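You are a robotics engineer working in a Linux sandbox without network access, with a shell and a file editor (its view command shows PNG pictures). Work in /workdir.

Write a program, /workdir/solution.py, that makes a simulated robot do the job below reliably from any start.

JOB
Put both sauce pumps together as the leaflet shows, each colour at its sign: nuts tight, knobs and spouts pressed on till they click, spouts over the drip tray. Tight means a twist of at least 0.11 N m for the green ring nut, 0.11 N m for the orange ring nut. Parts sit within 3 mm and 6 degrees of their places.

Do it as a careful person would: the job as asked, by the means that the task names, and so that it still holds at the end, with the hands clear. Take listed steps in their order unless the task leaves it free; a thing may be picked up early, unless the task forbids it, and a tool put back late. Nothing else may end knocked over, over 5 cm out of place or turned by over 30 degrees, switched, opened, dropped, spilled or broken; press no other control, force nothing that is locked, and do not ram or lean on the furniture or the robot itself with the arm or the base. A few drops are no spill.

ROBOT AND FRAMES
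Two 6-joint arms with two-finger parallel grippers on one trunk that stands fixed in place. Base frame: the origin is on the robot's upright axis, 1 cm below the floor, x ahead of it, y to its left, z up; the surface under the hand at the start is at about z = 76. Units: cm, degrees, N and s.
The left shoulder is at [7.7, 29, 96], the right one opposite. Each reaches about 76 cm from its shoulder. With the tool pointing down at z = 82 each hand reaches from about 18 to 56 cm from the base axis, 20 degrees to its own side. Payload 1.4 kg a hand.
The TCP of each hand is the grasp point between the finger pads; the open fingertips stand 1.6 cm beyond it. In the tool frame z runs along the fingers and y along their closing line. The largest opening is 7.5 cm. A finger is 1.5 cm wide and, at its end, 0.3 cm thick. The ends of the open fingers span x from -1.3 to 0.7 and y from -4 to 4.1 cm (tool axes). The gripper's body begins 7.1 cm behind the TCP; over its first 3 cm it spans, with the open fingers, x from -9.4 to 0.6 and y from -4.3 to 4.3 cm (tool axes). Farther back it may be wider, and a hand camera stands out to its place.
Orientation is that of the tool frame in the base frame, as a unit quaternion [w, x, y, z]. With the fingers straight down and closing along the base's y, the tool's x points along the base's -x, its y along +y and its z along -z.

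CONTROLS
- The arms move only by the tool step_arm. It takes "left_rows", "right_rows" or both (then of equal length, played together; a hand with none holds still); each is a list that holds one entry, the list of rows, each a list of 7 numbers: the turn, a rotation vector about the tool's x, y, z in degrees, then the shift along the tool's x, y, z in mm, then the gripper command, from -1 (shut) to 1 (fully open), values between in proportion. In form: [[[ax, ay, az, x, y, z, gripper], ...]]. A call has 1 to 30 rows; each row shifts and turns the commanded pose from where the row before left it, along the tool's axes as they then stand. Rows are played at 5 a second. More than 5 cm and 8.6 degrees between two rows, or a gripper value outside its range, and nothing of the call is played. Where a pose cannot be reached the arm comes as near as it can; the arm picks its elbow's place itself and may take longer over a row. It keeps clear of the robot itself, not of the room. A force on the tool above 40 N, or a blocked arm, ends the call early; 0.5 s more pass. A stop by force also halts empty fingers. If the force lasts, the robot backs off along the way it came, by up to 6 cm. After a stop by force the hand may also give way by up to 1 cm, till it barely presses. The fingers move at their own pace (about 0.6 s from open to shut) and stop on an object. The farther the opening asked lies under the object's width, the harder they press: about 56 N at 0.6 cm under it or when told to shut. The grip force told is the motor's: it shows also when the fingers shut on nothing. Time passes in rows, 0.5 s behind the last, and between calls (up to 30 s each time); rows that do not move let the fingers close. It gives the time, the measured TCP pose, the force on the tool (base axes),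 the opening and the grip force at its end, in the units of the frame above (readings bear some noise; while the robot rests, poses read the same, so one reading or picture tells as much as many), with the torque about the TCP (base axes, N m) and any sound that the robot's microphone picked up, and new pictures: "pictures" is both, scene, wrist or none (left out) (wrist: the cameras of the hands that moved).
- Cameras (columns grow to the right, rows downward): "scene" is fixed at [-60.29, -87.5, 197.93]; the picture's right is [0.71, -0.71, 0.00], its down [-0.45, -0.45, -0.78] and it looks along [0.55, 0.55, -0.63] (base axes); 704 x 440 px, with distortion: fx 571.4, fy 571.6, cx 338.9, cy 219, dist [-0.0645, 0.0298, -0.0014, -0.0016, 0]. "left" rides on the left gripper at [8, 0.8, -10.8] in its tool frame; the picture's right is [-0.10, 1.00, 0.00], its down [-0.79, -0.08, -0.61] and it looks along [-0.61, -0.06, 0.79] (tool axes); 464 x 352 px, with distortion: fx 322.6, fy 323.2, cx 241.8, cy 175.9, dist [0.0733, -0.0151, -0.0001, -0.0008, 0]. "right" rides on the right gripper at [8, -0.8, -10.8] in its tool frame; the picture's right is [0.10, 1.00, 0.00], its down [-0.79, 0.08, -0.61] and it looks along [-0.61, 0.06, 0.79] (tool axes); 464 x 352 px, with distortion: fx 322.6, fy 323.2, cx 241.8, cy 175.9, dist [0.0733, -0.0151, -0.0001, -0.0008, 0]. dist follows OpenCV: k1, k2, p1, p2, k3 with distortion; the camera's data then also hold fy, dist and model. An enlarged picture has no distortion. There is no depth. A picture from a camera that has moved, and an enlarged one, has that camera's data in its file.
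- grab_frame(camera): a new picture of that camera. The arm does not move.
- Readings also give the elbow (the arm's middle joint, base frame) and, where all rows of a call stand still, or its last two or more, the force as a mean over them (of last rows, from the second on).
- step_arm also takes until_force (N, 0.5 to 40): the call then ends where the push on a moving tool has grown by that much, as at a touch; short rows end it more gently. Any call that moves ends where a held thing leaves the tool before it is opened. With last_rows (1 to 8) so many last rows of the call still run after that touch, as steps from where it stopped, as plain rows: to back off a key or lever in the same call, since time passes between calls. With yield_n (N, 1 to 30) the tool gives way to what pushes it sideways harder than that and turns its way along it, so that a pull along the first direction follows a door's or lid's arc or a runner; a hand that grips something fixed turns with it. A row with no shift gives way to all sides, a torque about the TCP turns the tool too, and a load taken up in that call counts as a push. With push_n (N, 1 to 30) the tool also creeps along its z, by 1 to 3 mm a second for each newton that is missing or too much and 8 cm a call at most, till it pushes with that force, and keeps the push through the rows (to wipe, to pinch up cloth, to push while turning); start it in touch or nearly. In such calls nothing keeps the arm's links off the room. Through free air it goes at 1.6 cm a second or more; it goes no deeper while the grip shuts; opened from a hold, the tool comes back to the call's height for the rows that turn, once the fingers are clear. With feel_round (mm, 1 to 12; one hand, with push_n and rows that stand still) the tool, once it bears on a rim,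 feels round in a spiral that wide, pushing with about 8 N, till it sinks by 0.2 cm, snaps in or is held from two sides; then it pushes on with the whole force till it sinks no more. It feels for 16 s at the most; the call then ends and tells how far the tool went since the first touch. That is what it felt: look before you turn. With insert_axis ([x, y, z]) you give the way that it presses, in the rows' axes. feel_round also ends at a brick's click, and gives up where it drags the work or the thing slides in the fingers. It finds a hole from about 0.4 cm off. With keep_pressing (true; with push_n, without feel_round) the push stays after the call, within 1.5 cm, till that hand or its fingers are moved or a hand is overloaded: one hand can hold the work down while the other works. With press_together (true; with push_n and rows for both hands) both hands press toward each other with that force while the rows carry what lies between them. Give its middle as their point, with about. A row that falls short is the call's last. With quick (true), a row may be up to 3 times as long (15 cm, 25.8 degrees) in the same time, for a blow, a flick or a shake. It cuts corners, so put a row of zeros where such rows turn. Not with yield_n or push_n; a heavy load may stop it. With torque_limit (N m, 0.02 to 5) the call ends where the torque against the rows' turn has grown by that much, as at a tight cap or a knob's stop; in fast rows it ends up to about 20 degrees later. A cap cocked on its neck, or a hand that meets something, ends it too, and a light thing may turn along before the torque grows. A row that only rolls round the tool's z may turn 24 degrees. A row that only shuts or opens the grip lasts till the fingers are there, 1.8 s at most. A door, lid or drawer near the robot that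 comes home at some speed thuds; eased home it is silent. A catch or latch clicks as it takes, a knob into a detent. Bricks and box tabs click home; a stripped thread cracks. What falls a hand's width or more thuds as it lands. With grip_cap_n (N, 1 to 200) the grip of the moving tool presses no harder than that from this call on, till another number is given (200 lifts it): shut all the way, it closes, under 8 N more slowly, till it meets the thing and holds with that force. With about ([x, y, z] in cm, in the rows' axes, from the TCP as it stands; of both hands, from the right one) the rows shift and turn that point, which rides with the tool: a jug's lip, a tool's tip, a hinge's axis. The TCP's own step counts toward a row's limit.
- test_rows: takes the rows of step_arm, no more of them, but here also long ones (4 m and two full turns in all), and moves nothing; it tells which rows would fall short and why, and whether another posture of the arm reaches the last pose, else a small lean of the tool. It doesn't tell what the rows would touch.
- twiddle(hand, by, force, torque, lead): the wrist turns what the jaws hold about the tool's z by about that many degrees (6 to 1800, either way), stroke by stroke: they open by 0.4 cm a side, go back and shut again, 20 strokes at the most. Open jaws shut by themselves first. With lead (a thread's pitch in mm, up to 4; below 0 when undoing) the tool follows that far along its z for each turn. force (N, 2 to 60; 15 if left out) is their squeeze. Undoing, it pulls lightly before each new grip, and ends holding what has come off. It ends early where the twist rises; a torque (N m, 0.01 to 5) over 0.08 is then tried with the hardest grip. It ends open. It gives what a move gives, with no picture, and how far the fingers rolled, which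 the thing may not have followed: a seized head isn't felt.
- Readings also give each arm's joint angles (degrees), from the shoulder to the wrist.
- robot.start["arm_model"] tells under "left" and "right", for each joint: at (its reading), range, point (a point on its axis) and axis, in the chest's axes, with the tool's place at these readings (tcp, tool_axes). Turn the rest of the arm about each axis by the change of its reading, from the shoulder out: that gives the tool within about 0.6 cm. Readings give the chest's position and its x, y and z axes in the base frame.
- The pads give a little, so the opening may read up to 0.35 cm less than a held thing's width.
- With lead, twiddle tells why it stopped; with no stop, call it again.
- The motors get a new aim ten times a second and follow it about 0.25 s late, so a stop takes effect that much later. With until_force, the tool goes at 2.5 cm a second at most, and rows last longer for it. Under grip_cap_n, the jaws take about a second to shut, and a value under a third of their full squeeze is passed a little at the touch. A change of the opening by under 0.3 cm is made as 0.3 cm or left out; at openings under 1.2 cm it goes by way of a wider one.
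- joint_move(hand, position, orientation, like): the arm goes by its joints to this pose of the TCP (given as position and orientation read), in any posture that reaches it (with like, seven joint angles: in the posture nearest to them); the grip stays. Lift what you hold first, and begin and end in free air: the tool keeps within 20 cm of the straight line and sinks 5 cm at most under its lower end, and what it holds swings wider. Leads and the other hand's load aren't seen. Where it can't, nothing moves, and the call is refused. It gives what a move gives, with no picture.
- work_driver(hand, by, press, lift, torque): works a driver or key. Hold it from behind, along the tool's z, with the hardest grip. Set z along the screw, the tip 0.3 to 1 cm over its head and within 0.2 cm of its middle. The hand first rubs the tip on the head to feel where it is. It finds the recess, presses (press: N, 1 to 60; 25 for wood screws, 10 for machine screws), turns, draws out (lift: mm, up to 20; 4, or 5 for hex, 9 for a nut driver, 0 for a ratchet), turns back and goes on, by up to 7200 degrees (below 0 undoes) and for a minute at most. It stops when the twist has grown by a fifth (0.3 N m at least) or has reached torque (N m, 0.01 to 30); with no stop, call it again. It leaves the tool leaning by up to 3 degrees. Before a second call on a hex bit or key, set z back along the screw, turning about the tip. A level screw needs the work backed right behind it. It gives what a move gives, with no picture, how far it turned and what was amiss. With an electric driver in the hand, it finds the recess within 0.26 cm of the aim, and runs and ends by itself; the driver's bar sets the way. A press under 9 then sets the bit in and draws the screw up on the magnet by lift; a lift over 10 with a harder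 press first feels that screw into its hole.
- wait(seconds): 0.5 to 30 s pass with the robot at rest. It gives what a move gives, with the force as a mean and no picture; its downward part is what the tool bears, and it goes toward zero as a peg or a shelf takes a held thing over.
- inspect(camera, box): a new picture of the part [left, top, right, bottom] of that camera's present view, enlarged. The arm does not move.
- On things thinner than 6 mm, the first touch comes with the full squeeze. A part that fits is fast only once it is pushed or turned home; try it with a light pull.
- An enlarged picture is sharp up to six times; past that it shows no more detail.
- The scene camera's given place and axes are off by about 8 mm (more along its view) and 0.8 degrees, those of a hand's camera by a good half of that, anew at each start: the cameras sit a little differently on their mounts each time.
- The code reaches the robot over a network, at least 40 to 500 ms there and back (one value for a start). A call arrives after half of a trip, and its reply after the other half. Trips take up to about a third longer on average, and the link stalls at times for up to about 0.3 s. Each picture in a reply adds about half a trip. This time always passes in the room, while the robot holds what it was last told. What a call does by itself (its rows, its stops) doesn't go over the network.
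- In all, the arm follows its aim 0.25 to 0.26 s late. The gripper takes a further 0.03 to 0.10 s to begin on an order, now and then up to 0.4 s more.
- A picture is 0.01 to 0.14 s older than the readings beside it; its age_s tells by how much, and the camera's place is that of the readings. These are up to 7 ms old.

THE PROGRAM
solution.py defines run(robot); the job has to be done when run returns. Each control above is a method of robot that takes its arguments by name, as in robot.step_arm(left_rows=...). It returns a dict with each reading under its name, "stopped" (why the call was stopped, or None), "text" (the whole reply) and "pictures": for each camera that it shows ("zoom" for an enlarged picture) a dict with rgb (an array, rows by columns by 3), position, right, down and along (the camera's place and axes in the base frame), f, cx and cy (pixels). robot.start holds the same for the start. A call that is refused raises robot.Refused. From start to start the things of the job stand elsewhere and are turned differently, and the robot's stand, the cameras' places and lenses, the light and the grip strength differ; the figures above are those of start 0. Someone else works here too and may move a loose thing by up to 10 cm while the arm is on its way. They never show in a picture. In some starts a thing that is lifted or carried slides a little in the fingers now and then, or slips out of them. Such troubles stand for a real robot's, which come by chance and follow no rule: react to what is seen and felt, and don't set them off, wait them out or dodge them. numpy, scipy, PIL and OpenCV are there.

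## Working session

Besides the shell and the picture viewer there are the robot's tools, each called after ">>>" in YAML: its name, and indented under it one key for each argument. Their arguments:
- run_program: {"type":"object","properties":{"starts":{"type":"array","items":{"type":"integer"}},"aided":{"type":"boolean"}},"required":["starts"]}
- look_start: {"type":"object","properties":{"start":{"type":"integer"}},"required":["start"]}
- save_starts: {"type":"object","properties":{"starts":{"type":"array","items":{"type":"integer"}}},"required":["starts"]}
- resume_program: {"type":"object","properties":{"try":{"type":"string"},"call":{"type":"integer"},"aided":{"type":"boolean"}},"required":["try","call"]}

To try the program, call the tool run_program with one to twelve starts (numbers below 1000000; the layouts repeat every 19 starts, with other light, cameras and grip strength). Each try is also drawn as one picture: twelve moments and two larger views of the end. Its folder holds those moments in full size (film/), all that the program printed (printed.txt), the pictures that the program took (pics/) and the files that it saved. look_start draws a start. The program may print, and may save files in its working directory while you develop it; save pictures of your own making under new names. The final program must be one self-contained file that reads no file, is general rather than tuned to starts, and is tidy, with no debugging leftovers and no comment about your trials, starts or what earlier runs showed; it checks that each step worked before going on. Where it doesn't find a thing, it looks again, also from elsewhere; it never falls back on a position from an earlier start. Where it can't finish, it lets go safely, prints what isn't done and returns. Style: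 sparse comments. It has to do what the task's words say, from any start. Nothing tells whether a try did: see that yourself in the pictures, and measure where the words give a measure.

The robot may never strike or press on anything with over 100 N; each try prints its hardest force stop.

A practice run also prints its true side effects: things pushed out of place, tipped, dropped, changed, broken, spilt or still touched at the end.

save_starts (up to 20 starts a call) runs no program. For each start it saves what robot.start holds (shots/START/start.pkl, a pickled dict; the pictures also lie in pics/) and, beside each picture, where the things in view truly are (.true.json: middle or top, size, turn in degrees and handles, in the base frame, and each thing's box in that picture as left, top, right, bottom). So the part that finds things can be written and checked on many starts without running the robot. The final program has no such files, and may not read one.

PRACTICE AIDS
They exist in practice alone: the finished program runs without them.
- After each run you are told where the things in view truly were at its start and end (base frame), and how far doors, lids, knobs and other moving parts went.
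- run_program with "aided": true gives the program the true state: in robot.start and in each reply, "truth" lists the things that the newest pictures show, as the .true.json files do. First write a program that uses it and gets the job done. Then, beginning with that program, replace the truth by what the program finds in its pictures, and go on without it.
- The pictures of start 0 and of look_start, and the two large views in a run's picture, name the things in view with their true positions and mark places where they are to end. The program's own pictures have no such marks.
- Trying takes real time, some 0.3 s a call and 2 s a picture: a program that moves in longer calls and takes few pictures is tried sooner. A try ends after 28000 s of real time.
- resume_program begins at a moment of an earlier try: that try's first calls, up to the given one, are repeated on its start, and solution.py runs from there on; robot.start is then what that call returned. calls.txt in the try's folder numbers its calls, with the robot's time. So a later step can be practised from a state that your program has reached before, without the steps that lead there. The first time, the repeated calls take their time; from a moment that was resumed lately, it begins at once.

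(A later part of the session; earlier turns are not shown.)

```bash
cd /workdir && cat src/f_arm.py src/i_plan.py
```

```text
# ---------------------------------------------------------------- moving an arm

FULL_OPENING = 7.5
PAD = shift(z=1.0)
STIFFNESS = np.array([80, 80, 80, 17, 17, 17])
FRICTION, FRICTION_PER_CM = np.radians([[0.27, 0.3, 0.63, 0.67, 0.62, 0.38], [0, 0.013, 0, 0, 0, 0]])
RUN_UP = np.radians([0.8, 1.2, 1.2, 1.3, 1.5, 1.5])


class Trouble(Exception):
    pass


def raised(T, height):
    return shift(z=height) @ T


def line(A, B, step=3.0):
    d = between(A, B)
    n = int(max(norm(d[:3]) / step, np.degrees(norm(d[3:])) / (2 * step))) + 1
    return [nudged(A, d * i / n) for i in range(1, n + 1)]


class Arm:
    """Drives the true hand along a path, leading each joint by as much as its friction holds it back."""

    def __init__(self, robot, world, hand):
        self.robot, self.world, self.hand, self.side = robot, world, hand, SIDE[hand]
        self.kinematics = Kinematics(robot.start, hand)
        self.command = self.pose_in(robot.start)
        self.tool = Tool(world, hand + " hand", self.kinematics, self.kinematics.joints(self.command))
        lens = robot.start["pictures"][hand]
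        axes = Rotation.from_matrix(np.transpose([lens["right"], lens["down"], lens["along"]])).as_matrix()
        mount = inv(self.command) @ pose(lens["position"], axes)
        self.camera = Frame(world, hand + " camera", self.tool, mount, play(0.4, 0.4, 0.6, 0.6))
        self.view = Picture(lens, self.camera)
        self.fingers = {way: Frame(world, hand + " finger", self.tool, shift(), play(0.02, 0.02, 1.5, 1.5), finger_shape(way))
                        for way in (1, -1)}
        self.width, self.opening, self.sighted, self.clicks = 0.0, FULL_OPENING, False, 0
        self.extreme, self.aim, self.partner = self.tool.q, self.tool.q, None
        self.read(robot.start)

    def pose_in(self, reply):
        quaternion = np.roll(reply[self.hand + "_orientation"], -1)
        return pose(reply[self.hand + "_position"], Rotation.from_quat(quaternion).as_matrix())

    def read(self, reply):
        self.reply, self.tool.q = reply, self.kinematics.joints(self.pose_in(reply))
        self.force, self.torque = np.array(reply[self.hand + "_wrist_force"]), np.array(reply[self.hand + "_wrist_torque"])
        width = reply[self.hand + "_gripper_width"]
        for way, finger in self.fingers.items():
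            finger.T = shift(y=way * (width - self.width) / 2) @ finger.T
        self.width = width

    def rows(self, path):
        steps = map(between, [self.command] + path, path)
        return [np.r_[np.degrees(d[3:]), 10 * d[:3], 2 * self.opening / FULL_OPENING - 1].tolist() for d in steps]

    def send(self, commands, **options):
        rows = self.rows([T for A, B in zip([self.command] + commands, commands) for T in line(A, B, 4.2)])
        self.command = commands[-1]
        for i in range(0, len(rows), 30):
            try:
                self.read(self.robot.step_arm(**{self.hand + "_rows": [rows[i:i + 30]]}, **options))
            except self.robot.Refused as refusal:
                self.reply = {**self.reply, "stopped": str(refusal), "text": ""}
            self.clicks += any(sound in self.reply["text"] for sound in ("snap", "click"))
            if norm(between(self.partner.pose_in(self.reply), self.partner.pose_in(self.partner.reply))) > 0.08:
                self.partner.read(self.reply)
            if self.reply["stopped"] or "out of reach" in self.reply["text"] and np.abs(rows)[:, :6].max() > 0.01:
                self.command, self.aim = self.pose_in(self.reply), self.tool.q
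                raise Trouble(self.reply["stopped"] or f"the {self.hand} arm fell short")

    def run(self, joints, free=True, strain=0.0):
        """In free air, where the joints come to rest also tells where the command truly is."""
        tool, before, commands = self.tool, self.tool.links(), []
        for q, extra in zip(joints, np.broadcast_to(strain, (len(joints), 6))):
            tool.way = np.where((self.extreme - q) * tool.way > np.radians(0.1), -tool.way, tool.way)
            self.extreme, self.aim = np.where((q - self.extreme) * tool.way > 0, q, self.extreme), q
            commands.append(self.led(q + extra))
        self.send(commands)
        if free:
            error = tool.links() - self.aim
            sliding = ((tool.links() - np.vstack([before, joints])) * tool.way).max(0) > np.radians(0.25)
            self.command = self.led(self.aim + (sliding | (error * tool.way < 0)) * (error - 0.5 * np.clip(error, -0.003, 0.003)))

    def led(self, q):
        """The shoulder's friction grows as the arm reaches out."""
        reach = norm((self.kinematics.tool(q)[:3, 3] - self.kinematics.shoulder)[:2])
        lead = FRICTION + reach * FRICTION_PER_CM + self.tool.backlash
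        return self.kinematics.tool(np.clip(q + self.tool.way * lead, *JOINT_ENDS.T))

    def follow(self, path, free=True):
        self.run([self.tool.joints(T) for T in path], free)

    def goal(self):
        return self.kinematics.tool(self.aim + self.tool.bias + self.tool.drift)

    def move(self, T, step=3.0, free=True):
        self.follow(line(self.goal(), T, step), free)

    def reach(self, T, tolerance):
        """Eases down to T, anew from a little higher while it misses, and tells how far off it stays."""
        back = between(T, self.goal())
        for attempt in range(4):
            self.follow([nudged(T, back * s * s) for s in np.linspace(1, 0, int(3 * norm(back[:3])) + 4)])
            back, miss = between(T, raised(T, 1.2)), norm((self.tool.pose() - T) @ PAD[:, 3])
            if miss < tolerance * (1 + 0.25 * attempt) or self.force[2] > 6:
                break
        return miss

    def settle(self, T, tolerance, point=(0, 0, 1)):
        """Eases down to T with every joint already sliding the way it must go on down."""
        q, above = self.tool.joints(T), self.tool.joints(raised(T, 1.2))
        start = above - np.where(q - above > -1e-3, RUN_UP, -RUN_UP)
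        for attempt in range(4):
            self.run([self.tool.joints(raised(self.goal(), 0.8)), start] + [q + (start - q) * s * s for s in np.linspace(1, 0, 11)])
            error = apply(self.tool.pose(), point) - apply(T, point)
            if norm(error * [1, 1, 0.4]) < tolerance * (1 + 0.2 * attempt):
                return

    def grip(self, opening, force=None):
        self.opening = min(opening, FULL_OPENING)
        self.send([self.command] * (6 if force else 3), **({"grip_cap_n": force} if force else {}))

    def strain(self, T, point, force, twist=0.0):
        """How far the joints must be led past T to push down at a point and twist about the vertical."""
        J = self.kinematics.jacobian(self.kinematics.joints(T), pose(point))
        return np.array([0, 0, -force / 100, 0, 0, twist]) @ J / STIFFNESS

    def bear(self, T, point, force, radius=0.0, twist=0.0):
        """Presses straight down at a point of the hand at T, rubbing round and twisting about it if asked."""
        circle = ring(radius, 0, 8)
        rub = [*circle, *(k * circle[i] for i in (0, 2) for k in (1, 0.3, -0.3, -1))] if radius else []
        path = [pose(point + step) @ turn(Z, twist * np.sin(1.2 * i)) @ pose(-point) @ T for i, step in enumerate(rub)]
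        self.run([self.tool.joints(P) for P in [T] * 2 + path + [T] * 2], False, self.strain(T, point, force))

    def margin(self, T):
        return self.kinematics.margin(self.tool.joints(T))

    def clears_trunk(self, path, spare):
        """Near the trunk or far across it, the robot is asked whether the hand could pass a little closer still."""
        def doubtful(T):
            return self.kinematics.clearance(T) < near or self.side * self.heading(T[:3, 3]) < across

        near = min(2.5, self.kinematics.clearance(self.command) - 0.2)
        across = min(-55, self.side * self.heading(self.command[:3, 3]) - 2)
        commands = filter(doubtful, (self.kinematics.tool(self.tool.joints(T)) for T in path))
        rows = self.rows([shift(-spare, 0, -spare / 2) @ T for T in commands][-30:])
        return not rows or "robot's body" not in self.robot.test_rows(**{self.hand + "_rows": [rows]})["text"]

    def overlooks(self, T, point, things):
        """Whether the hand's camera, from T, sees a point past the things."""
        return self.world.gap(np.linspace((T @ self.camera.T)[:3, 3], point, 30)[:-3], things) > 0.5

    def bones(self, q):
        ends = [frame[:3, 3] for frame in self.kinematics.frames(q)[2:5]] + list(apply(self.kinematics.tool(q), [(4, 0, -12), (0, 0, -3)]))
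        return np.vstack([np.linspace(a, b, 8) for a, b in zip(ends, ends[1:])])

    def apart(self, T, other=None):
        """How far this arm, with its hand at T, is from the other: as that stands, or with its hand at a given pose."""
        q = self.partner.tool.q if other is None else self.partner.tool.joints(other)
        return norm(self.bones(self.tool.joints(T))[:, None] - self.partner.bones(q)).min()

    def obstacles(self, ignore=()):
        things = [thing for thing in self.world.things() if not thing.rests_on(self.tool) and thing not in ignore]
        return np.vstack([apply(thing.pose(), thing.shape.cloud) for thing in things])

    def room(self, T, cloud, opening=None, load=True):
        """The gap between the hand at T, with what it holds, and anything else."""
        bodies = [(T, self.tool.shape, 0.7)]
        bodies += [(T @ shift(y=way * (opening or self.width) / 2), f.shape, 0) for way, f in self.fingers.items()]
        bodies += [(T @ part.T, part.shape, 0) for part in self.world.things() if load and isinstance(part, Part) and part.parent is self.tool]
        cloud, gap = cloud[norm(cloud - apply(T, (-2, 0, -6))) < 22], 3.0
        for B, shape, spare in bodies:
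            local = apply(inv(B), cloud)
            for solid in shape.solids:
                near = local[norm(local - solid.centre) < solid.radius + 4]
                height = apply(B, solid.points)[:, 2].min() - self.world.table.T[2, 3]
                gap = min(gap, solid.distance(near).min(initial=height) - spare)
        return gap

    def routes(self, here, T):
        """Up, across and down, the lowest first; from under the leaflet the hand must draw back before it rises."""
        for back, level in itertools.product((0, 2.5, 6), min(here[2, 3], T[2, 3]) + np.arange(0, 30, 1.5)):
            start = shift(-back) @ here
            A, B = (raised(P, max(0, level - P[2, 3])) for P in (start, T))
            halfway = pose((A + B)[:3, 3] / 2, self.kinematics.tool((self.tool.joints(A) + self.tool.joints(B)) / 2)[:3, :3])
            yield line(here, start, 2) + line(start, A, 2), [A] + line(A, halfway) + line(halfway, B) + [B]

    def detours(self, here, T):
        """Ways through a high and half folded posture."""
        for up, down, share, fold in itertools.product((8, 4, 0, 13), (0, 4, 9), (0.5, 0, 1), ((20, -15, 55), (0, -5, 50))):
            A, B = raised(here, up), raised(T, down)
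            start, end = self.tool.joints(A), self.tool.joints(B)
            via = np.r_[start[0] + share * (end - start)[0], np.radians(fold), 0, 0]
            joints = np.vstack([np.linspace(a, b, int(12 * norm(a - b)) + 2) for a, b in ((start, via), (via, end))])
            yield line(here, A, 2), [self.kinematics.tool(q + self.tool.bias + self.tool.drift) for q in joints] + [B]

    def travel(self, T):
        here, cloud = self.goal(), self.obstacles()
        at_start, margin = self.room(here, cloud), min(0, self.margin(here)) - 0.7
        apart = min(19, self.apart(here) - 1) if self.apart(T) > 19 else 19
        for gap, ways in ((2.0, self.routes), (1.0, self.routes), (0.4, self.routes), (0.4, self.detours), (-0.5, self.routes)):
            for away, across in ways(here, T):
                demands = [(P, gap) for P in across[-1:] + across] + [(P, min(gap, at_start - 0.3, 0.7)) for P in away]
                free = all(self.margin(P) > margin and self.apart(P) > apart and self.room(P, cloud) > least for P, least in demands)
                if free and self.clears_trunk(away + across, 0.2):
                    self.follow(away + across)
                    if across[-1][2, 3] > T[2, 3] + 0.1:
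                        self.move(T, 1.5)
                    return
        raise Trouble(f"no clear way for the {self.hand} hand")

    def rise_clear(self):
        cloud = self.obstacles()
        poses = [raised(self.goal(), height) for height in range(13)]
        self.move(max(poses, key=lambda T: min(self.room(T, cloud), 1.5) - (self.margin(T) < -0.7)), 0.6, free=False)

    def viewpoint(self, target, distance, yaw, lean, row=0.42):
        """A free and reachable pose, as near these angles as may be, with the target well in view."""
        cloud, ray = self.obstacles(), self.view.rays(self.view.centre[None] * [1, row])[0]
        offers = itertools.product(range(-60, 61, 10), range(-30, 41, 10), (0, 4, 8, 14))
        for swing, tip, farther in sorted(offers, key=lambda offer: norm(np.multiply(offer, [1, 1, 3]))):
            T = tool_pose(target, yaw + swing, lean + tip) @ pose(-apply(self.camera.T, ray * (distance + farther)))
            reachable = self.margin(T) > 3 and T[0, 3] > 20 and self.kinematics.clearance(T) > 3
            if reachable and self.overlooks(T, target, [self.world.trunk]) and self.apart(T) > 23 and self.room(T, cloud) > 2.5:
                return T
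        raise Trouble(f"no place for the {self.hand} hand to look from")

    def heading(self, point):
        x, y = point[:2] - self.kinematics.shoulder[:2]
        return np.degrees(np.arctan2(y, x))

    def picture(self, points=None, border=1.5):
        """A picture from this hand's camera, enlarged round the points if any are given."""
        size = self.view.size
        low, span = np.zeros(2), size
        if points is not None:
            seen = apply(inv(self.camera.pose()), points)
            pixels = np.clip(self.view.project(seen), 0, size)
            span = np.ptp(pixels, axis=0) + 2 * border * self.view.f / seen[:, 2].mean()
            span = size * np.clip((span / size).max(), 0.2, 1)
            low = np.clip((pixels.min(0) + pixels.max(0) - span) / 2, 0, size - span)
        reply = self.robot.inspect(camera=self.hand, box=np.r_[low, low + span].astype(int).tolist())
        self.tool.wander()
        self.partner.tool.wander()
        unsure = [self.partner] if self.sighted else [self, self.partner]
        picture = Picture(reply["pictures"]["zoom"], self.camera, [finger for arm in unsure for finger in arm.fingers.values()])
        if self.tool.astray:
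            self.tool.take_bearings(picture)
        return picture


# ---------------------------------------------------------------- choosing a grasp

Plan = collections.namedtuple("Plan", "cost arm grasp width goal spare", defaults=[None])
FINGER_RIM = np.r_[np.linspace((0.8, -1.6), (0.65, 1.6), 9), [(0.2, 1.6), (-0.3, 1.6)], np.linspace((-0.75, 1.6), (-4.1, -2.1), 12)]


def finger_rims(openings):
    return [(x, side * opening / 2, z) for x, z in FINGER_RIM for opening in openings for side in (1, -1)]


def remembered(method):
    """Keeps a planner's results for each arm and pose."""
    def lookup(self, arm, T, *more):
        key = method, arm, (T.round(2) + 0.0).tobytes(), more
        if key not in self.results:
            self.results[key] = method(self, arm, T, *more)
        return self.results[key]
    return lookup


class Planner:
    """Finds a grasp with which a part can be both taken and put where it is to go."""

    def __init__(self, scene, part):
        self.scene, self.part, self.results = scene, part, {}
        moving = [thing for thing in scene.world.things() if thing is part or any(thing.rests_on(arm.tool) for arm in scene.arms)]
        self.things, self.cloud = [thing for thing in scene.world.things() if thing not in moving], part.arm.obstacles(moving)

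    def grasps(self, start):
        part, best, leans, offsets = self.part, 15, range(-30, 66, 5), [(0, 0)]
        if lies(start):
            best, leans, offsets = 65, [*range(45, 96, 5), 105, 120, *range(-120, -59, 15)], [(0, 0), (0, -0.25), (0, -0.5)]
        elif isinstance(part.shape, Sphere):
            offsets = [(0, 0), (0.3, 0), (-0.3, 0)]
        for grip in part.side_grips if lies(start) else part.kind.grips:
            for yaw, lean, (x, z) in itertools.product(range(0, 360, grip.every), leans, offsets):
                grasp = tool_pose((grip.x, 0, grip.z), yaw, lean) @ shift(x, 0, z - part.higher) @ inv(PAD)
                _, slant, upward = (start @ grasp)[2, :3]
                if upward < -0.4 and abs(slant) < 0.6 and not (lies(start) and self.fouls(grasp, grip.width)):
                    cost = grip.penalty + abs(lean - best) - min(lean, 0) + 60 * abs(slant) + 30 * np.hypot(x, z)
                    yield cost + 7 * abs(grip.x) + 2 * grip.x * np.cos(np.radians(yaw)), grasp, grip.width

    def fouls(self, grasp, width):
        rims = apply(grasp, finger_rims([width + 0.25]))
        return any(solid.distance(rims).min() < 0 for solid in self.part.shape.solids)

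    @remembered
    def effort(self, arm, T, lift, twist):
        """How awkward it is for the hand to be at T, to rise from there and to twist either way."""
        heading = arm.heading(T[:3, 3])
        swing = abs(wrap(yaw_of(T @ turn(Z, 90)) - 90 - heading))
        leans_back = T[2, 0] > 0.1
        if swing > 110 or twist and leans_back or arm.margin(T) < 1:
            return np.inf
        if heading * arm.side < -35 and arm.apart(T, self.scene.parking(arm.partner)) < 22:
            return np.inf
        pad = pose((T @ PAD)[:3, 3])
        margin = min(map(arm.margin, [raised(T, lift)] + [pad @ turn(Z, a) @ inv(pad) @ T for a in {-twist, 0, twist}]))
        return swing / 5 + 2 * max(0, 15 - margin) if margin > 1 else np.inf

    @remembered
    def room(self, arm, T, width, spare):
        """The least gap to anything else while the hand comes down to T and shuts."""
        swept = finger_rims(np.linspace(width + 0.25, width + spare + 0.6, 5))
        gap = self.scene.world.gap(apply(T, swept), self.things)
        for up, wider in ((0, spare), (3.5, 2 * spare)):
            gap = min(gap, arm.room(raised(T, up), self.cloud, min(width + wider, FULL_OPENING))) if gap > 0 else gap
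        return gap if gap <= 0 or arm.clears_trunk([raised(T, up) for up in (8, 4, 0)], 0.5) else 0

    def risk(self, arm, T):
        """The cost of a grasp that the camera cannot watch or that is like one which has failed."""
        alike = sum(norm(between(T, earlier) * [1, 1, 1, 4, 4, 4]) < 1.6 for earlier in self.part.vain_grasps)
        return 30 * alike + 25 * (not arm.overlooks(raised(T, 3), (T @ PAD)[:3, 3], self.things))

    def carry(self, start, goals, lift, twist=0):
        plans = []
        for (cost, grasp, width), arm in itertools.product(self.grasps(start), self.scene.arms):
            cost += self.effort(arm, start @ grasp, 8, self.part.kind.wiggle * (not lies(start)))
            if cost < np.inf:
                cost += self.risk(arm, start @ grasp) + 45 * (arm is not self.part.pump.arm)
                plans += [Plan(cost + self.effort(arm, goal @ grasp, lift, twist), arm, grasp, width, goal) for goal in goals]
        offers = [(plan._replace(cost=plan.cost + cramped, spare=spare), gap) for plan in plans if plan.cost < np.inf
                  for gap, spare, cramped in ((0.2, 1.6, 0), (0.15, 1.0, 40), (0, 1.0, 100))]
        for plan, gap in sorted(offers, key=lambda offer: offer[0].cost):
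            if all(self.room(plan.arm, T @ plan.grasp, plan.width, plan.spare) > gap for T in (start, plan.goal)):
                return plan
        return None

    def to_seat(self, start):
        """A spout that lies is first just stood in its socket, whichever way it then points."""
        part, kind = self.part, self.part.kind
        spins = range(-90, 91, 15) if kind.period == 360 and lies(start) else range(0, 360, kind.period or 15)
        height = kind.release + 0.3 * (kind.fixing == "sinks" and lies(start))
        goals = [part.seat() @ shift(z=height) @ turn(Z, spin) for spin in spins]
        return self.carry(start, goals, part.depth() + 2 - height, 24 * (kind.fixing == "screws"))

    def vacant(self, place, posture):
        around, own = apply(inv(place), self.cloud), apply(posture, self.part.shape.cloud)[:, :2]
        around = around[around[:, 2] > 0.25, :2]
        return not ((around > own.min(0) - 0.6) & (around < own.max(0) + 0.6)).all(1).any()

    def to_stopover(self):
        """A way to a free place from which the part can be taken on to its seat."""
        part, start, period = self.part, self.part.pose(), self.part.kind.period
        posture, yaws, spins = np.eye(4), (0, 30, -30, 90, -90) if period > 90 else (0,), range(0, 360, period or 15)
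        if lies(start):
            posture, yaws, spins = max(part.falls, key=lambda T: T[2, :3] @ start[2, :3]), (90, -90, 0, 50, -50, 120, -120), (0,)
        places = [self.scene.station.pose() @ shift(-13.9, y) for y in (0, -4, 4)]
        for y, x, pump in itertools.product(range(-8, 11, 3), (-4, -8, 0, 4, 8, 12), self.scene.pumps):
            places.append(pump.tray.pose() @ shift(x, pump.arm.side * y))
        for place, yaw in itertools.product(places, yaws) if self.carry(start, [start], 5) else ():
            if self.vacant(place @ turn(Z, yaw), posture):
                rest = place @ turn(Z, yaw) @ posture
                plan = self.carry(start, [rest @ turn(Z, spin) for spin in spins], 5)
                if plan and self.to_seat(rest):
                    return plan
        return None
```

```bash
cd /workdir && cat src/h_scene.py && grep -n "def spring_shape" -A14 src/b_shapes.py && grep -n "def barrel_shape" -A16 src/b_shapes.py && grep -n "def piston_shape" -A10 src/b_shapes.py && cat dev/x_first.py dev/hooks.py | head -150
```

```text
# ---------------------------------------------------------------- finding things

GLIMPSED, SEEN, SURE = 0.3, 0.44, 0.6


def disc(centre, radius, step):
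    offsets = np.mgrid[-radius:radius:step, -radius:radius:step].reshape(2, -1).T
    return centre[:2] + offsets[norm(offsets) < radius]


class Scene:
    def __init__(self, robot):
        self.world = World()
        self.arms = [Arm(robot, self.world, hand) for hand in SIDE]
        self.arms[0].partner, self.arms[1].partner = self.arms[::-1]
        layout = Frame(self.world, "layout", self.world.table, shift(44, 3), play(10, 0, 0, 7))
        self.station = Frame(self.world, "station", layout, shift(), play(2, 0, 0, 3), station_shape())
        self.stand = Frame(self.world, "leaflet stand", layout, shift(), play(), stand_shape())
        self.station.lost = True
        self.pumps = [Pump("green", GREEN, self.arms[0], layout, self.station),
                      Pump("orange", ORANGE, self.arms[1], layout, self.station)]
        self.parts = [pump.parts[kind.name] for kind in KINDS for pump in self.pumps]

    def fit(self, picture, group=None, change=None):
        others = [thing for thing in self.world.things() if not thing.rests_on(picture.camera.parent)]
        return self.world.fit([picture], [thing for thing in others if group and not thing.rests_on(group)], change)

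    def look(self, arm, points=None, group=None):
        fit = self.fit(arm.picture(points), group)
        self.world.accept(fit)
        return fit

    def sees(self, arm, part, border=2.5):
        fit = self.fit(arm.picture(part.points(), border))
        if fit.proof(part) > (SEEN / 2 if part.faint else SEEN):
            self.world.accept(fit)
            return fit
        return None

    def finds(self, arm, part):
        fit = self.fit(arm.picture(part.points(), 2.5))
        belief = self.world.belief(fit, part)
        if belief > SEEN:
            self.world.accept(fit)
        return belief * (belief > SEEN)

    def likeliest(self, part, poses, sigma, pictures, about=np.eye(4)):
        """Puts a part where it best explains the pictures: as it is, unless one of the poses does clearly better."""
        best = self.world.fit(pictures), part.T, self.world.P.copy()
        score = best[0].score(part) + 0.12
        for T in poses if score < 0.72 else ():
            part.put(part.parent, T, sigma, about)
            fit = self.world.fit(pictures)
            if fit.score(part) > score:
                best, score = (fit, T, self.world.P.copy()), fit.score(part)
            if score > 0.72:
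                break
        fit, part.T, self.world.P = best
        return fit

    def face(self, arm, target, swing=0, lean=5, distance=32, row=0.42):
        arm.travel(arm.viewpoint(target, distance, arm.heading(target) + arm.side * swing, lean, row))

    def sight_fingers(self, arm, tray):
        """Finds how the camera sits on its hand, from the fingertips seen against the tray."""
        skip = [thing for thing in self.world.things() if thing.parent is not arm.tool]
        arm.opening, arm.sighted = 5.0, True
        for x, swing in ((-6, 0), (-8, 25), (-3, -25)):
            self.face(arm, apply(tray.pose(), (x, 0, 0)), swing, 0, 30, 0.85)
            picture, changes = arm.picture(), np.zeros((25, len(self.world.P)))
            changes[:, arm.camera.at][:, :2] = list(itertools.product(np.linspace(-0.8, 0.8, 5), repeat=2))
            fit = max((self.world.fit([picture], skip, change, 0.3) for change in changes), key=lambda f: f.score(arm.tool))
            if fit.score(arm.tool) > 0.4:
                self.world.accept(fit)
                return
        raise Trouble(f"the {arm.hand} camera does not show its fingertips")

    def spot(self, arm, thing, radius):
        """Looks for a tray or the station when the camera's own place is still in doubt."""
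        picture, T, was_lost = arm.picture(), thing.pose(), thing.lost
        thing.lost = False
        xy = disc(T[:3, 3], radius, radius / 28)
        turns = [turn(Z, yaw_of(T) + angle) for angle in range(-16, 17, 4)]
        guesses = self.world.sightings(picture, thing, np.c_[xy, np.full(len(xy), T[2, 3])], turns, radius / 28, 4)
        fits = [self.fit(picture, thing, self.world.guess(picture, thing, guess)) for _, guess in guesses]
        scores = [fit.score(thing) for fit in fits]
        if max(scores) < 0.45:
            thing.lost = was_lost
            return False
        self.world.accept(fits[np.argmax(scores)])
        return True

    def find(self, arm, thing, radius):
        for x, y, swing in ((-2, 0, 0), (-9, 8, 10), (-9, -8, -10), (7, 0, 20), (-2, 0, -25)):
            self.face(arm, apply(thing.pose(), (x, y, 2)), swing, distance=36)
            if self.spot(arm, thing, radius):
                return
        raise Trouble(f"the {thing.name} was not found")

    def survey(self):
        for arm in self.arms:
            arm.opening = 1.5
            arm.move(tool_pose((27, arm.side * 27, 104), 0, 12))
        for pump in self.pumps:
            arm, tray, outlines = pump.arm, pump.tray, []
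            self.find(arm, tray, 24)
            self.sight_fingers(arm, tray)
            arm.opening = FULL_OPENING
            for x, swing, lean in ((0, 0, 0), (-4, 35, 10), (8, 0, 20), (-4, -30, 5)):
                self.face(arm, apply(tray.pose(), (x, 0, 2)), swing, lean)
                outlines += self.look(arm, group=tray).outlines
            for part in self.parts:
                if part.parent is tray:
                    part.lost = np.median([o.support for o in outlines if o.thing is part] or [0]) < GLIMPSED
            self.find(arm, self.station, 10)
            self.park(arm)
        for part in sorted(self.parts, key=lambda part: -part.height):
            if part.lost:
                self.seek(part)
        self.share_out([pump.parts["ball"] for pump in self.pumps])

    def share_out(self, twins):
        """Of two parts that are alike, each pump gets the one on its side."""
        left, right = (part.pose() for part in twins)
        if left[1, 3] < right[1, 3] and not any(part.lost for part in twins):
            for part, T in zip(twins, (right, left)):
                part.set_down(T)

    def tour(self, part):
        """Views from which to search: round where a part was last known to be, then over all of the table."""
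        last = part.pose()[:3, 3]
        for x, y, swing in ((-2, -2, 0), (-11, 0, 20), (0, -2, 35), (-2, -12, 0), (-3, 10, -20), (12, -2, -20)):
            yield part.arm, last[:2] + [x, part.arm.side * y], swing, disc(last, 20, 0.25)
        for arm, (x, y, swing) in itertools.product((part.arm, part.arm.partner), (
                (-12, 4, 0), (-12, 24, -20), (0, 16, 30), (0, 36, 0), (14, 28, 20), (14, 10, -25), (-20, 14, 20))):
            target = apply(self.station.pose(), (x, arm.side * y, 0))
            yield arm, target[:2], swing, disc(target, 25, 0.25)

    def seek(self, part, but=()):
        """Searches for a part; a doubtful find counts only when further views have shown no better one."""
        last, tried, best, part.faint = part.pose(), 2 * list(but), (0, None), False
        for number, view in enumerate(self.tour(part)):
            with contextlib.suppress(Trouble):
                proof = self.search(part, last, tried, *view)
                if proof > max(SURE - 0.02 * number, best[0]):
                    return True
                best = max(best, (proof, part.pose()), key=lambda find: find[0])
            if best[0] > max(SURE - 0.02 * number, 0):
                part.set_down(best[1])
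                return True
        part.lose(last)
        part.vain_searches += 1
        return False

    def search(self, part, last, tried, arm, target, swing, places):
        part.lost = True
        self.park(arm.partner)
        arm.opening = FULL_OPENING
        self.face(arm, self.world.floor(target[None])[0], swing, 5, 36, 0.55)
        picture = arm.picture()
        self.world.accept(self.fit(picture))
        for T in self.candidates(picture, part, places, last):
            if sum(norm(between(T, earlier)) < 0.6 for earlier in tried) < 2:
                tried.append(T)
                part.set_down(T)
                if belief := self.finds(arm, part):
                    return (belief + self.see_again(arm, part)) / 2
        return 0

    def see_again(self, arm, part):
        """Makes sure of a find from another side."""
        middle = part.points().mean(0)
        first = unit(arm.camera.pose()[:3, 3] - middle)
        part.doubt_depth(first, 1)
        for swing, lean in ((-30, 20), (35, 20), (0, 0)):
            T = arm.viewpoint(middle, 27, arm.heading(middle) + arm.side * swing, lean, 0.6)
            if norm(unit((T @ arm.camera.T)[:3, 3] - middle) - first) > 0.2 or not swing:
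                arm.travel(T)
                self.world.accept(self.world.fit([arm.picture()], [part]))
                if belief := self.finds(arm, part):
                    part.doubt_depth(unit(arm.camera.pose()[:3, 3] - middle), 0.5)
                    return belief
        raise Trouble(f"that was not the {part.name}")

    def candidates(self, picture, part, xy, last):
        """The poses at which a picture may show a lost part: standing, then fallen, the likeliest first."""
        def sightings(posture, period, count):
            turns = [turn(Z, angle) @ posture for angle in range(0, period or 1, 6)]
            part.lost = False
            return [T for _, T in self.world.sightings(picture, part, places, turns, 0.25, count)
                    if self.world.gap(apply(T, part.shape.cloud), others) > -0.45]

        def ranked(poses):
            found = []
            for T in poses:
                part.set_down(T)
                fit = self.fit(picture)
                found.append((self.world.belief(fit, part) + GLIMPSED * (T is last), part.locate(fit.change, {})[0]))
            return [T for score, T in sorted(found, key=lambda entry: -entry[0])[:4] if score > 0.85 * GLIMPSED]

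        others, places = [thing for thing in [self.station, *self.parts] if thing.known()], self.world.floor(xy)
        places = places[picture.holds(picture.project(apply(inv(picture.camera.pose()), places + part.height / 3 * Z)))]
        if len(places):
            yield from ranked(sightings(np.eye(4), part.kind.period, 5) + [last, part.seat()])
            yield from ranked([T for posture in part.falls for T in sightings(posture, 360, 4)])

    def parking(self, arm):
        return tool_pose((28, arm.side * max(34, 34 + arm.side * self.station.pose()[1, 3] / 2), 102), 0, 12)

    def park(self, arm):
        if norm(between(arm.goal(), self.parking(arm))) > 3:
            arm.travel(self.parking(arm))

    def stand_by(self, arm, target, swing=0):
        """Takes a hand out of the other's way, to where it sees the work from the side."""
        arm.opening = FULL_OPENING
        arm.travel(arm.viewpoint(target, 39, yaw_of(self.station.pose()) - (68 + swing) * arm.side, 25, 0.9))

    def unmoved(self, arm, thing):
        """Looks whether a tray or the station still stands where it did, and finds it anew if not."""
        fit = self.fit(arm.picture())
        if fit.score(thing) > 0.45:
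            self.world.accept(fit)
            return True
        before = thing.pose()
        thing.loosen(play(5, 0, 0, 10))
        if not self.spot(arm, thing, 12):
            self.park(arm.partner)
            self.find(arm, thing, 14)
            return False
        return norm(between(before, thing.pose())) < 1
107:def spring_shape(colour):
108-    s = Shape(SHINY)
109-    s.wiry, s.slack, s.shade = True, 0.04, 1
110-    s.cylinder(1.08, 0, 4.0, outline=False)
111-    for z, way in ((0.05, 1), (3.95, -1)):
112-        s.circle(1.1, z)
113-        s.add(s.spread((0, 0, 0), (0, 0, 4), 0.2), way * Z, 1.09, 0, 1)
114-    return s
115-
116-
117-def piston_shape(colour):
118-    s = Shape(colour)
119-    s.cylinder(1.12, 0.1, 1.25)
120-    s.circle(1.12, 0.1)
121-    s.circle(1.12, 1.25)
88:def barrel_shape(colour):
89-    s = Shape()
90-    s.cylinder(1.5, 0.22, 7.9)
91-    s.circle(1.5, 0.22)
92-    s.material = colour
93-    s.box(-2, 2, -2, 2, 7.9, 8.32)
94-    s.frame(-2, 2, -2, 2, 7.9)
95-    s.frame(-2, 2, -2, 2, 8.32)
96-    s.cylinder(1.49, 8.32, 9.68)
97-    s.circle(1.49, 8.32)
98-    s.circle(1.49, 9.68)
99-    s.hole(1.18, 9.68)
100-    return s
101-
102-
103-def ball_shape(colour):
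104-    return Sphere(0.8)
117:def piston_shape(colour):
118-    s = Shape(colour)
119-    s.cylinder(1.12, 0.1, 1.25)
120-    s.circle(1.12, 0.1)
121-    s.circle(1.12, 1.25)
122-    s.material = ANY
123-    s.cylinder(0.5, 1.4, 8.35)
124-    s.cone(0.5, 8.35, 0.35, 8.5, outline=False)
125-    s.circle(0.5, 8.35)
126-    s.circle(0.35, 8.5)
127-    return s
def run(robot):
    try:
        sc=dev_job(robot)
        if 'FROM' not in globals(): sc.survey()
        exec(globals().get('PRE',''))
        for part in sc.parts[A:B]:
            checkpoint(sc,part.name); sc.install(part)
            if not (part.done or part.fast): break
        checkpoint(sc,'end')
    except Exception: traceback.print_exc(file=sys.stdout)
    try: sc.withdraw()
    except Exception: traceback.print_exc(file=sys.stdout)
    print('real',time.time()-DEV.t0); print(' '*3000)


# ================================================================ DEV HOOKS
import pickle,time,os,sys,traceback
from PIL import Image
np.set_printoptions(precision=2,suppress=True,linewidth=200)
class DEV: calls=0; scene=None; n=0; truth=None; t0=time.time(); last=None
class Spy:
    def __init__(s,r): s._r=r; s.start=r.start; s.Refused=r.Refused
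    def __getattr__(s,name):
        f=getattr(s._r,name)
        def g(**k):
            r=f(**k); DEV.calls+=1
            if r.get('truth'): DEV.truth=r['truth']
            if 'time_s' in r: DEV.last=r
            if name=='step_arm' and max(r['left_wrist_torque'][2],r['right_wrist_torque'][2])>0.17: print('   Mz',r['left_wrist_torque'][2],r['right_wrist_torque'][2])
            ex=[l for l in r['text'].split('\n') if l and not l.startswith(('left_','right_','chest','time_s','left joints','right joints','truth'))] if name!='inspect' else []
            ex=[l for l in ex if not ('rows' in l and 'played' in l and len(l)<40)]
            if ex or r.get('stopped'): print(f'   [{DEV.calls}] {name}:',r.get('stopped'),ex)
            return r
        return g
def dev_state(sc):
    w=sc.world; ix={f:i for i,f in enumerate(w.frames)}
    simple=lambda o:{k:(v.copy() if isinstance(v,np.ndarray) else v) for k,v in o.__dict__.items() if isinstance(v,(np.ndarray,float,int,bool,np.floating,np.integer,np.bool_))}
    return dict(P=w.P.astype(np.float64),frames=[(ix.get(f.parent),simple(f)) for f in w.frames],arms=[simple(a) for a in sc.arms],calls=DEV.calls,hands=[sc.arms.index(p.arm) for p in sc.parts])
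def dev_restore(sc,st):
    w=sc.world; w.P=st['P'].copy()
    for f,(p,d) in zip(w.frames,st['frames']): f.parent=None if p is None else w.frames[p]; f.__dict__.update({k:v for k,v in d.items() if k!='height'})
    for a,d in zip(sc.arms,st['arms']): a.__dict__.update(d)
    for i,p in enumerate(sc.parts):
        if 'hands' in st: p.arm=sc.arms[st['hands'][i]]
        else: p.done=p.rests_on(sc.station)
    DEV.calls=st['calls']
_pi=Picture.__init__
def _pinit(s,data,*a):
    _pi(s,data,*a); s.data={k:v for k,v in data.items() if k!='rgb'}; s.rgb=np.asarray(data['rgb']); s.call=DEV.calls; s.saved=False; s.truth=DEV.truth
Picture.__init__=_pinit
_fit=World.fit
def _wfit(s,pictures,skip=(),change=None,width=1.0):
    for picture in pictures:
      if DEV.scene and not picture.saved:
        picture.saved=True; os.makedirs('looks',exist_ok=True); st=dev_state(DEV.scene)
        pickle.dump(dict(state=st,data=picture.data,cam=s.frames.index(picture.camera),skip=[s.frames.index(f) for f in [*skip,*picture.skip]],rgb=cv2.imencode('.png',picture.rgb)[1],truth=picture.truth),open(f'looks/{picture.call:04d}.pkl','wb'))
    DEV.pics=pictures
    DEV.fit=_fit(s,pictures,skip,change,width); return DEV.fit
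World.fit=_wfit
def short(f): return ''.join(x[:1] if i==0 and ' ' in f.name else x[:4] for i,x in enumerate(f.name.split()))
_acc=World.accept
def _wacc(s,fit):
    _acc(s,fit)
    for p in DEV.pics if DEV.scene else ():
        print(f'   look {p.call} {p.camera.name[0]} x{p.f/332:.1f}',' '.join(f'{short(o.thing)}:{o.support*100:.0f}' for o in fit.outlines if o.picture is p))
        Image.fromarray(overlay(s,p,p.rgb,1,f'{p.call} {p.camera.name[0]}')).save(f'looks/{p.call:04d}.jpg',quality=88)
World.accept=_wacc
def pp(T): return f'{T[:3,3]} yaw {yaw_of(T):.1f} tilt {tilt_of(T):.1f}'
def dev_wrap(cls,name,fmt=None):
    f=getattr(cls,name)
    def g(s,*a,**k):
        r=f(s,*a,**k); print(f'  {name}[{DEV.calls}]',fmt(s,r,*a,**k) if fmt else ''); return r
    setattr(cls,name,g)
dev_wrap(Arm,'settle',lambda s,r,T,tol,point=(0,0,1):f'err {apply(s.tool.pose(),point)-apply(T,point)} F {s.force}')
dev_wrap(Arm,'travel',lambda s,r,T:f'{s.hand} to {T[:3,3]} err {s.tool.pose()[:3,3]-T[:3,3]} q {np.degrees(s.tool.q).round()}')

def checkpoint(sc,tag):
    os.makedirs('cp',exist_ok=True); pickle.dump(dict(state=dev_state(sc),last={k:v for k,v in DEV.last.items() if k!='pictures'}),open(f'cp/{DEV.calls:04d}.pkl','wb')); print(f'== {tag} @call {DEV.calls} t={DEV.last["time_s"]:.0f} real={time.time()-DEV.t0:.0f}')
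def dev_job(robot):
    spy=Spy(robot)
    if 'FROM' in globals():
        d='/workdir/runs/'+FROM[0].replace('s','_start',1); spy.start=pickle.load(open(d+'/start.pkl','rb'))
    pickle.dump(spy.start,open('start.pkl','wb'))
    sc=DEV.scene=Job(spy)
    if 'FROM' in globals():
        f=f'{d}/cp/{FROM[1]:04d}.pkl'; c=pickle.load(open(f if os.path.exists(f) else f.replace('/cp/','/looks/'),'rb')); dev_restore(sc,c['state']); DEV.last=c.get('last',{'time_s':0})
    return sc
dev_wrap(Arm,'grip',lambda s,r,*a,**k:f'{s.hand} {a} width {s.width} F {s.force} grip {s.reply[s.hand+"_finger_force"]}')
dev_wrap(Arm,'move',lambda s,r,T,*a,**k:f'{s.hand} err {s.tool.pose()[:3,3]-T[:3,3]} F {s.force} M {s.torque}')
dev_wrap(Arm,'reach',lambda s,r,T,*a:f'{s.hand} err {((s.tool.pose()-T)@PAD[:,3])[:3]} F {s.force}')
_sees=Scene.sees
def sees(s,arm,part,*a):
    r=_sees(s,arm,part,*a); print(f'  sees[{DEV.calls}] {part.name} {bool(r)} {DEV.fit.proof(part):.2f} {pp(part.pose())}'); return r
Scene.sees=sees
dev_wrap(Scene,'finds',lambda s,r,arm,p:f'{p.name} {bool(r)} {r:.2f} {DEV.fit.proof(p):.2f} {pp(p.pose())}')
dev_wrap(Scene,'spot',lambda s,r,arm,t,*a:f'{t.name} {r} {pp(t.pose())}')
dev_wrap(Scene,'likeliest',lambda s,r,p,*a:f'{p.name} score {r.score(p):.2f} proof {r.proof(p):.2f} station {r.score(s.station):.2f}')
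_fp=lambda s,r,*a:r and f'{s.part.name} {r.arm.hand} cost {r.cost:.0f} lean {180-tilt_of(r.grasp):.0f} pad {(r.grasp@PAD)[:3,3]} goal {pp(r.goal)}'
dev_wrap(Planner,'to_seat',_fp); dev_wrap(Planner,'to_stopover',_fp)
dev_wrap(Job,'sight',lambda s,r,part:f'{part.name} {r.score(part):.2f} off {pp(inv(part.seat()@turn(Z,part.spin))@part.pose())} pad {(inv(part.T)@PAD)[:3,3]} lean {180-tilt_of(part.T):.1f}')
dev_wrap(Arm,'bear',lambda s,r,T,p,*a:f'{a} d {apply(s.tool.pose()@inv(T),p)-p} F {s.force} M {s.torque}')
dev_wrap(Job,'work_in',lambda s,r,part,g:f'{r} rise {part.rise():.2f} goal {g:.2f} miss {part.miss():.2f}')
dev_wrap(Job,'stroke',lambda s,r,*a:f'{r[[0,-1]]}')
dev_wrap(Job,'twist',lambda s,r,n,a:f'{r[0]} {r[1]} rise {n.rise():.2f} '+tr(n.pump.name+' ring'))
dev_wrap(Job,'check_seat',lambda s,r,p:f'{p.name} {pp(inv(p.seat())@p.pose())}')
dev_wrap(Job,'sticks_out',lambda s,r,p:f'{r} {DEV.fit.proof(p):.2f} rise {p.rise():.2f}')
dev_wrap(Tool,'take_bearings',lambda s,r,p:f'{DEV.fit.score(s.world.table):.2f} {np.degrees(s.drift)}')
dev_wrap(Job,'press',lambda s,r,p:f'{r}')
def tr(*names): return ' | '.join(f"{t['name'].split()[-1]} {t['centre']} y{t['yaw']:.0f} t{t['tilt']}" for t in DEV.truth or [] if any(n in t['name'] for n in names))
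@contextlib.contextmanager
def reported():
    try: yield
    except Trouble as t: print(f"Trouble: {t}.")
    except Exception: print('Trouble: EXCEPTION'); traceback.print_exc(file=sys.stdout)
```

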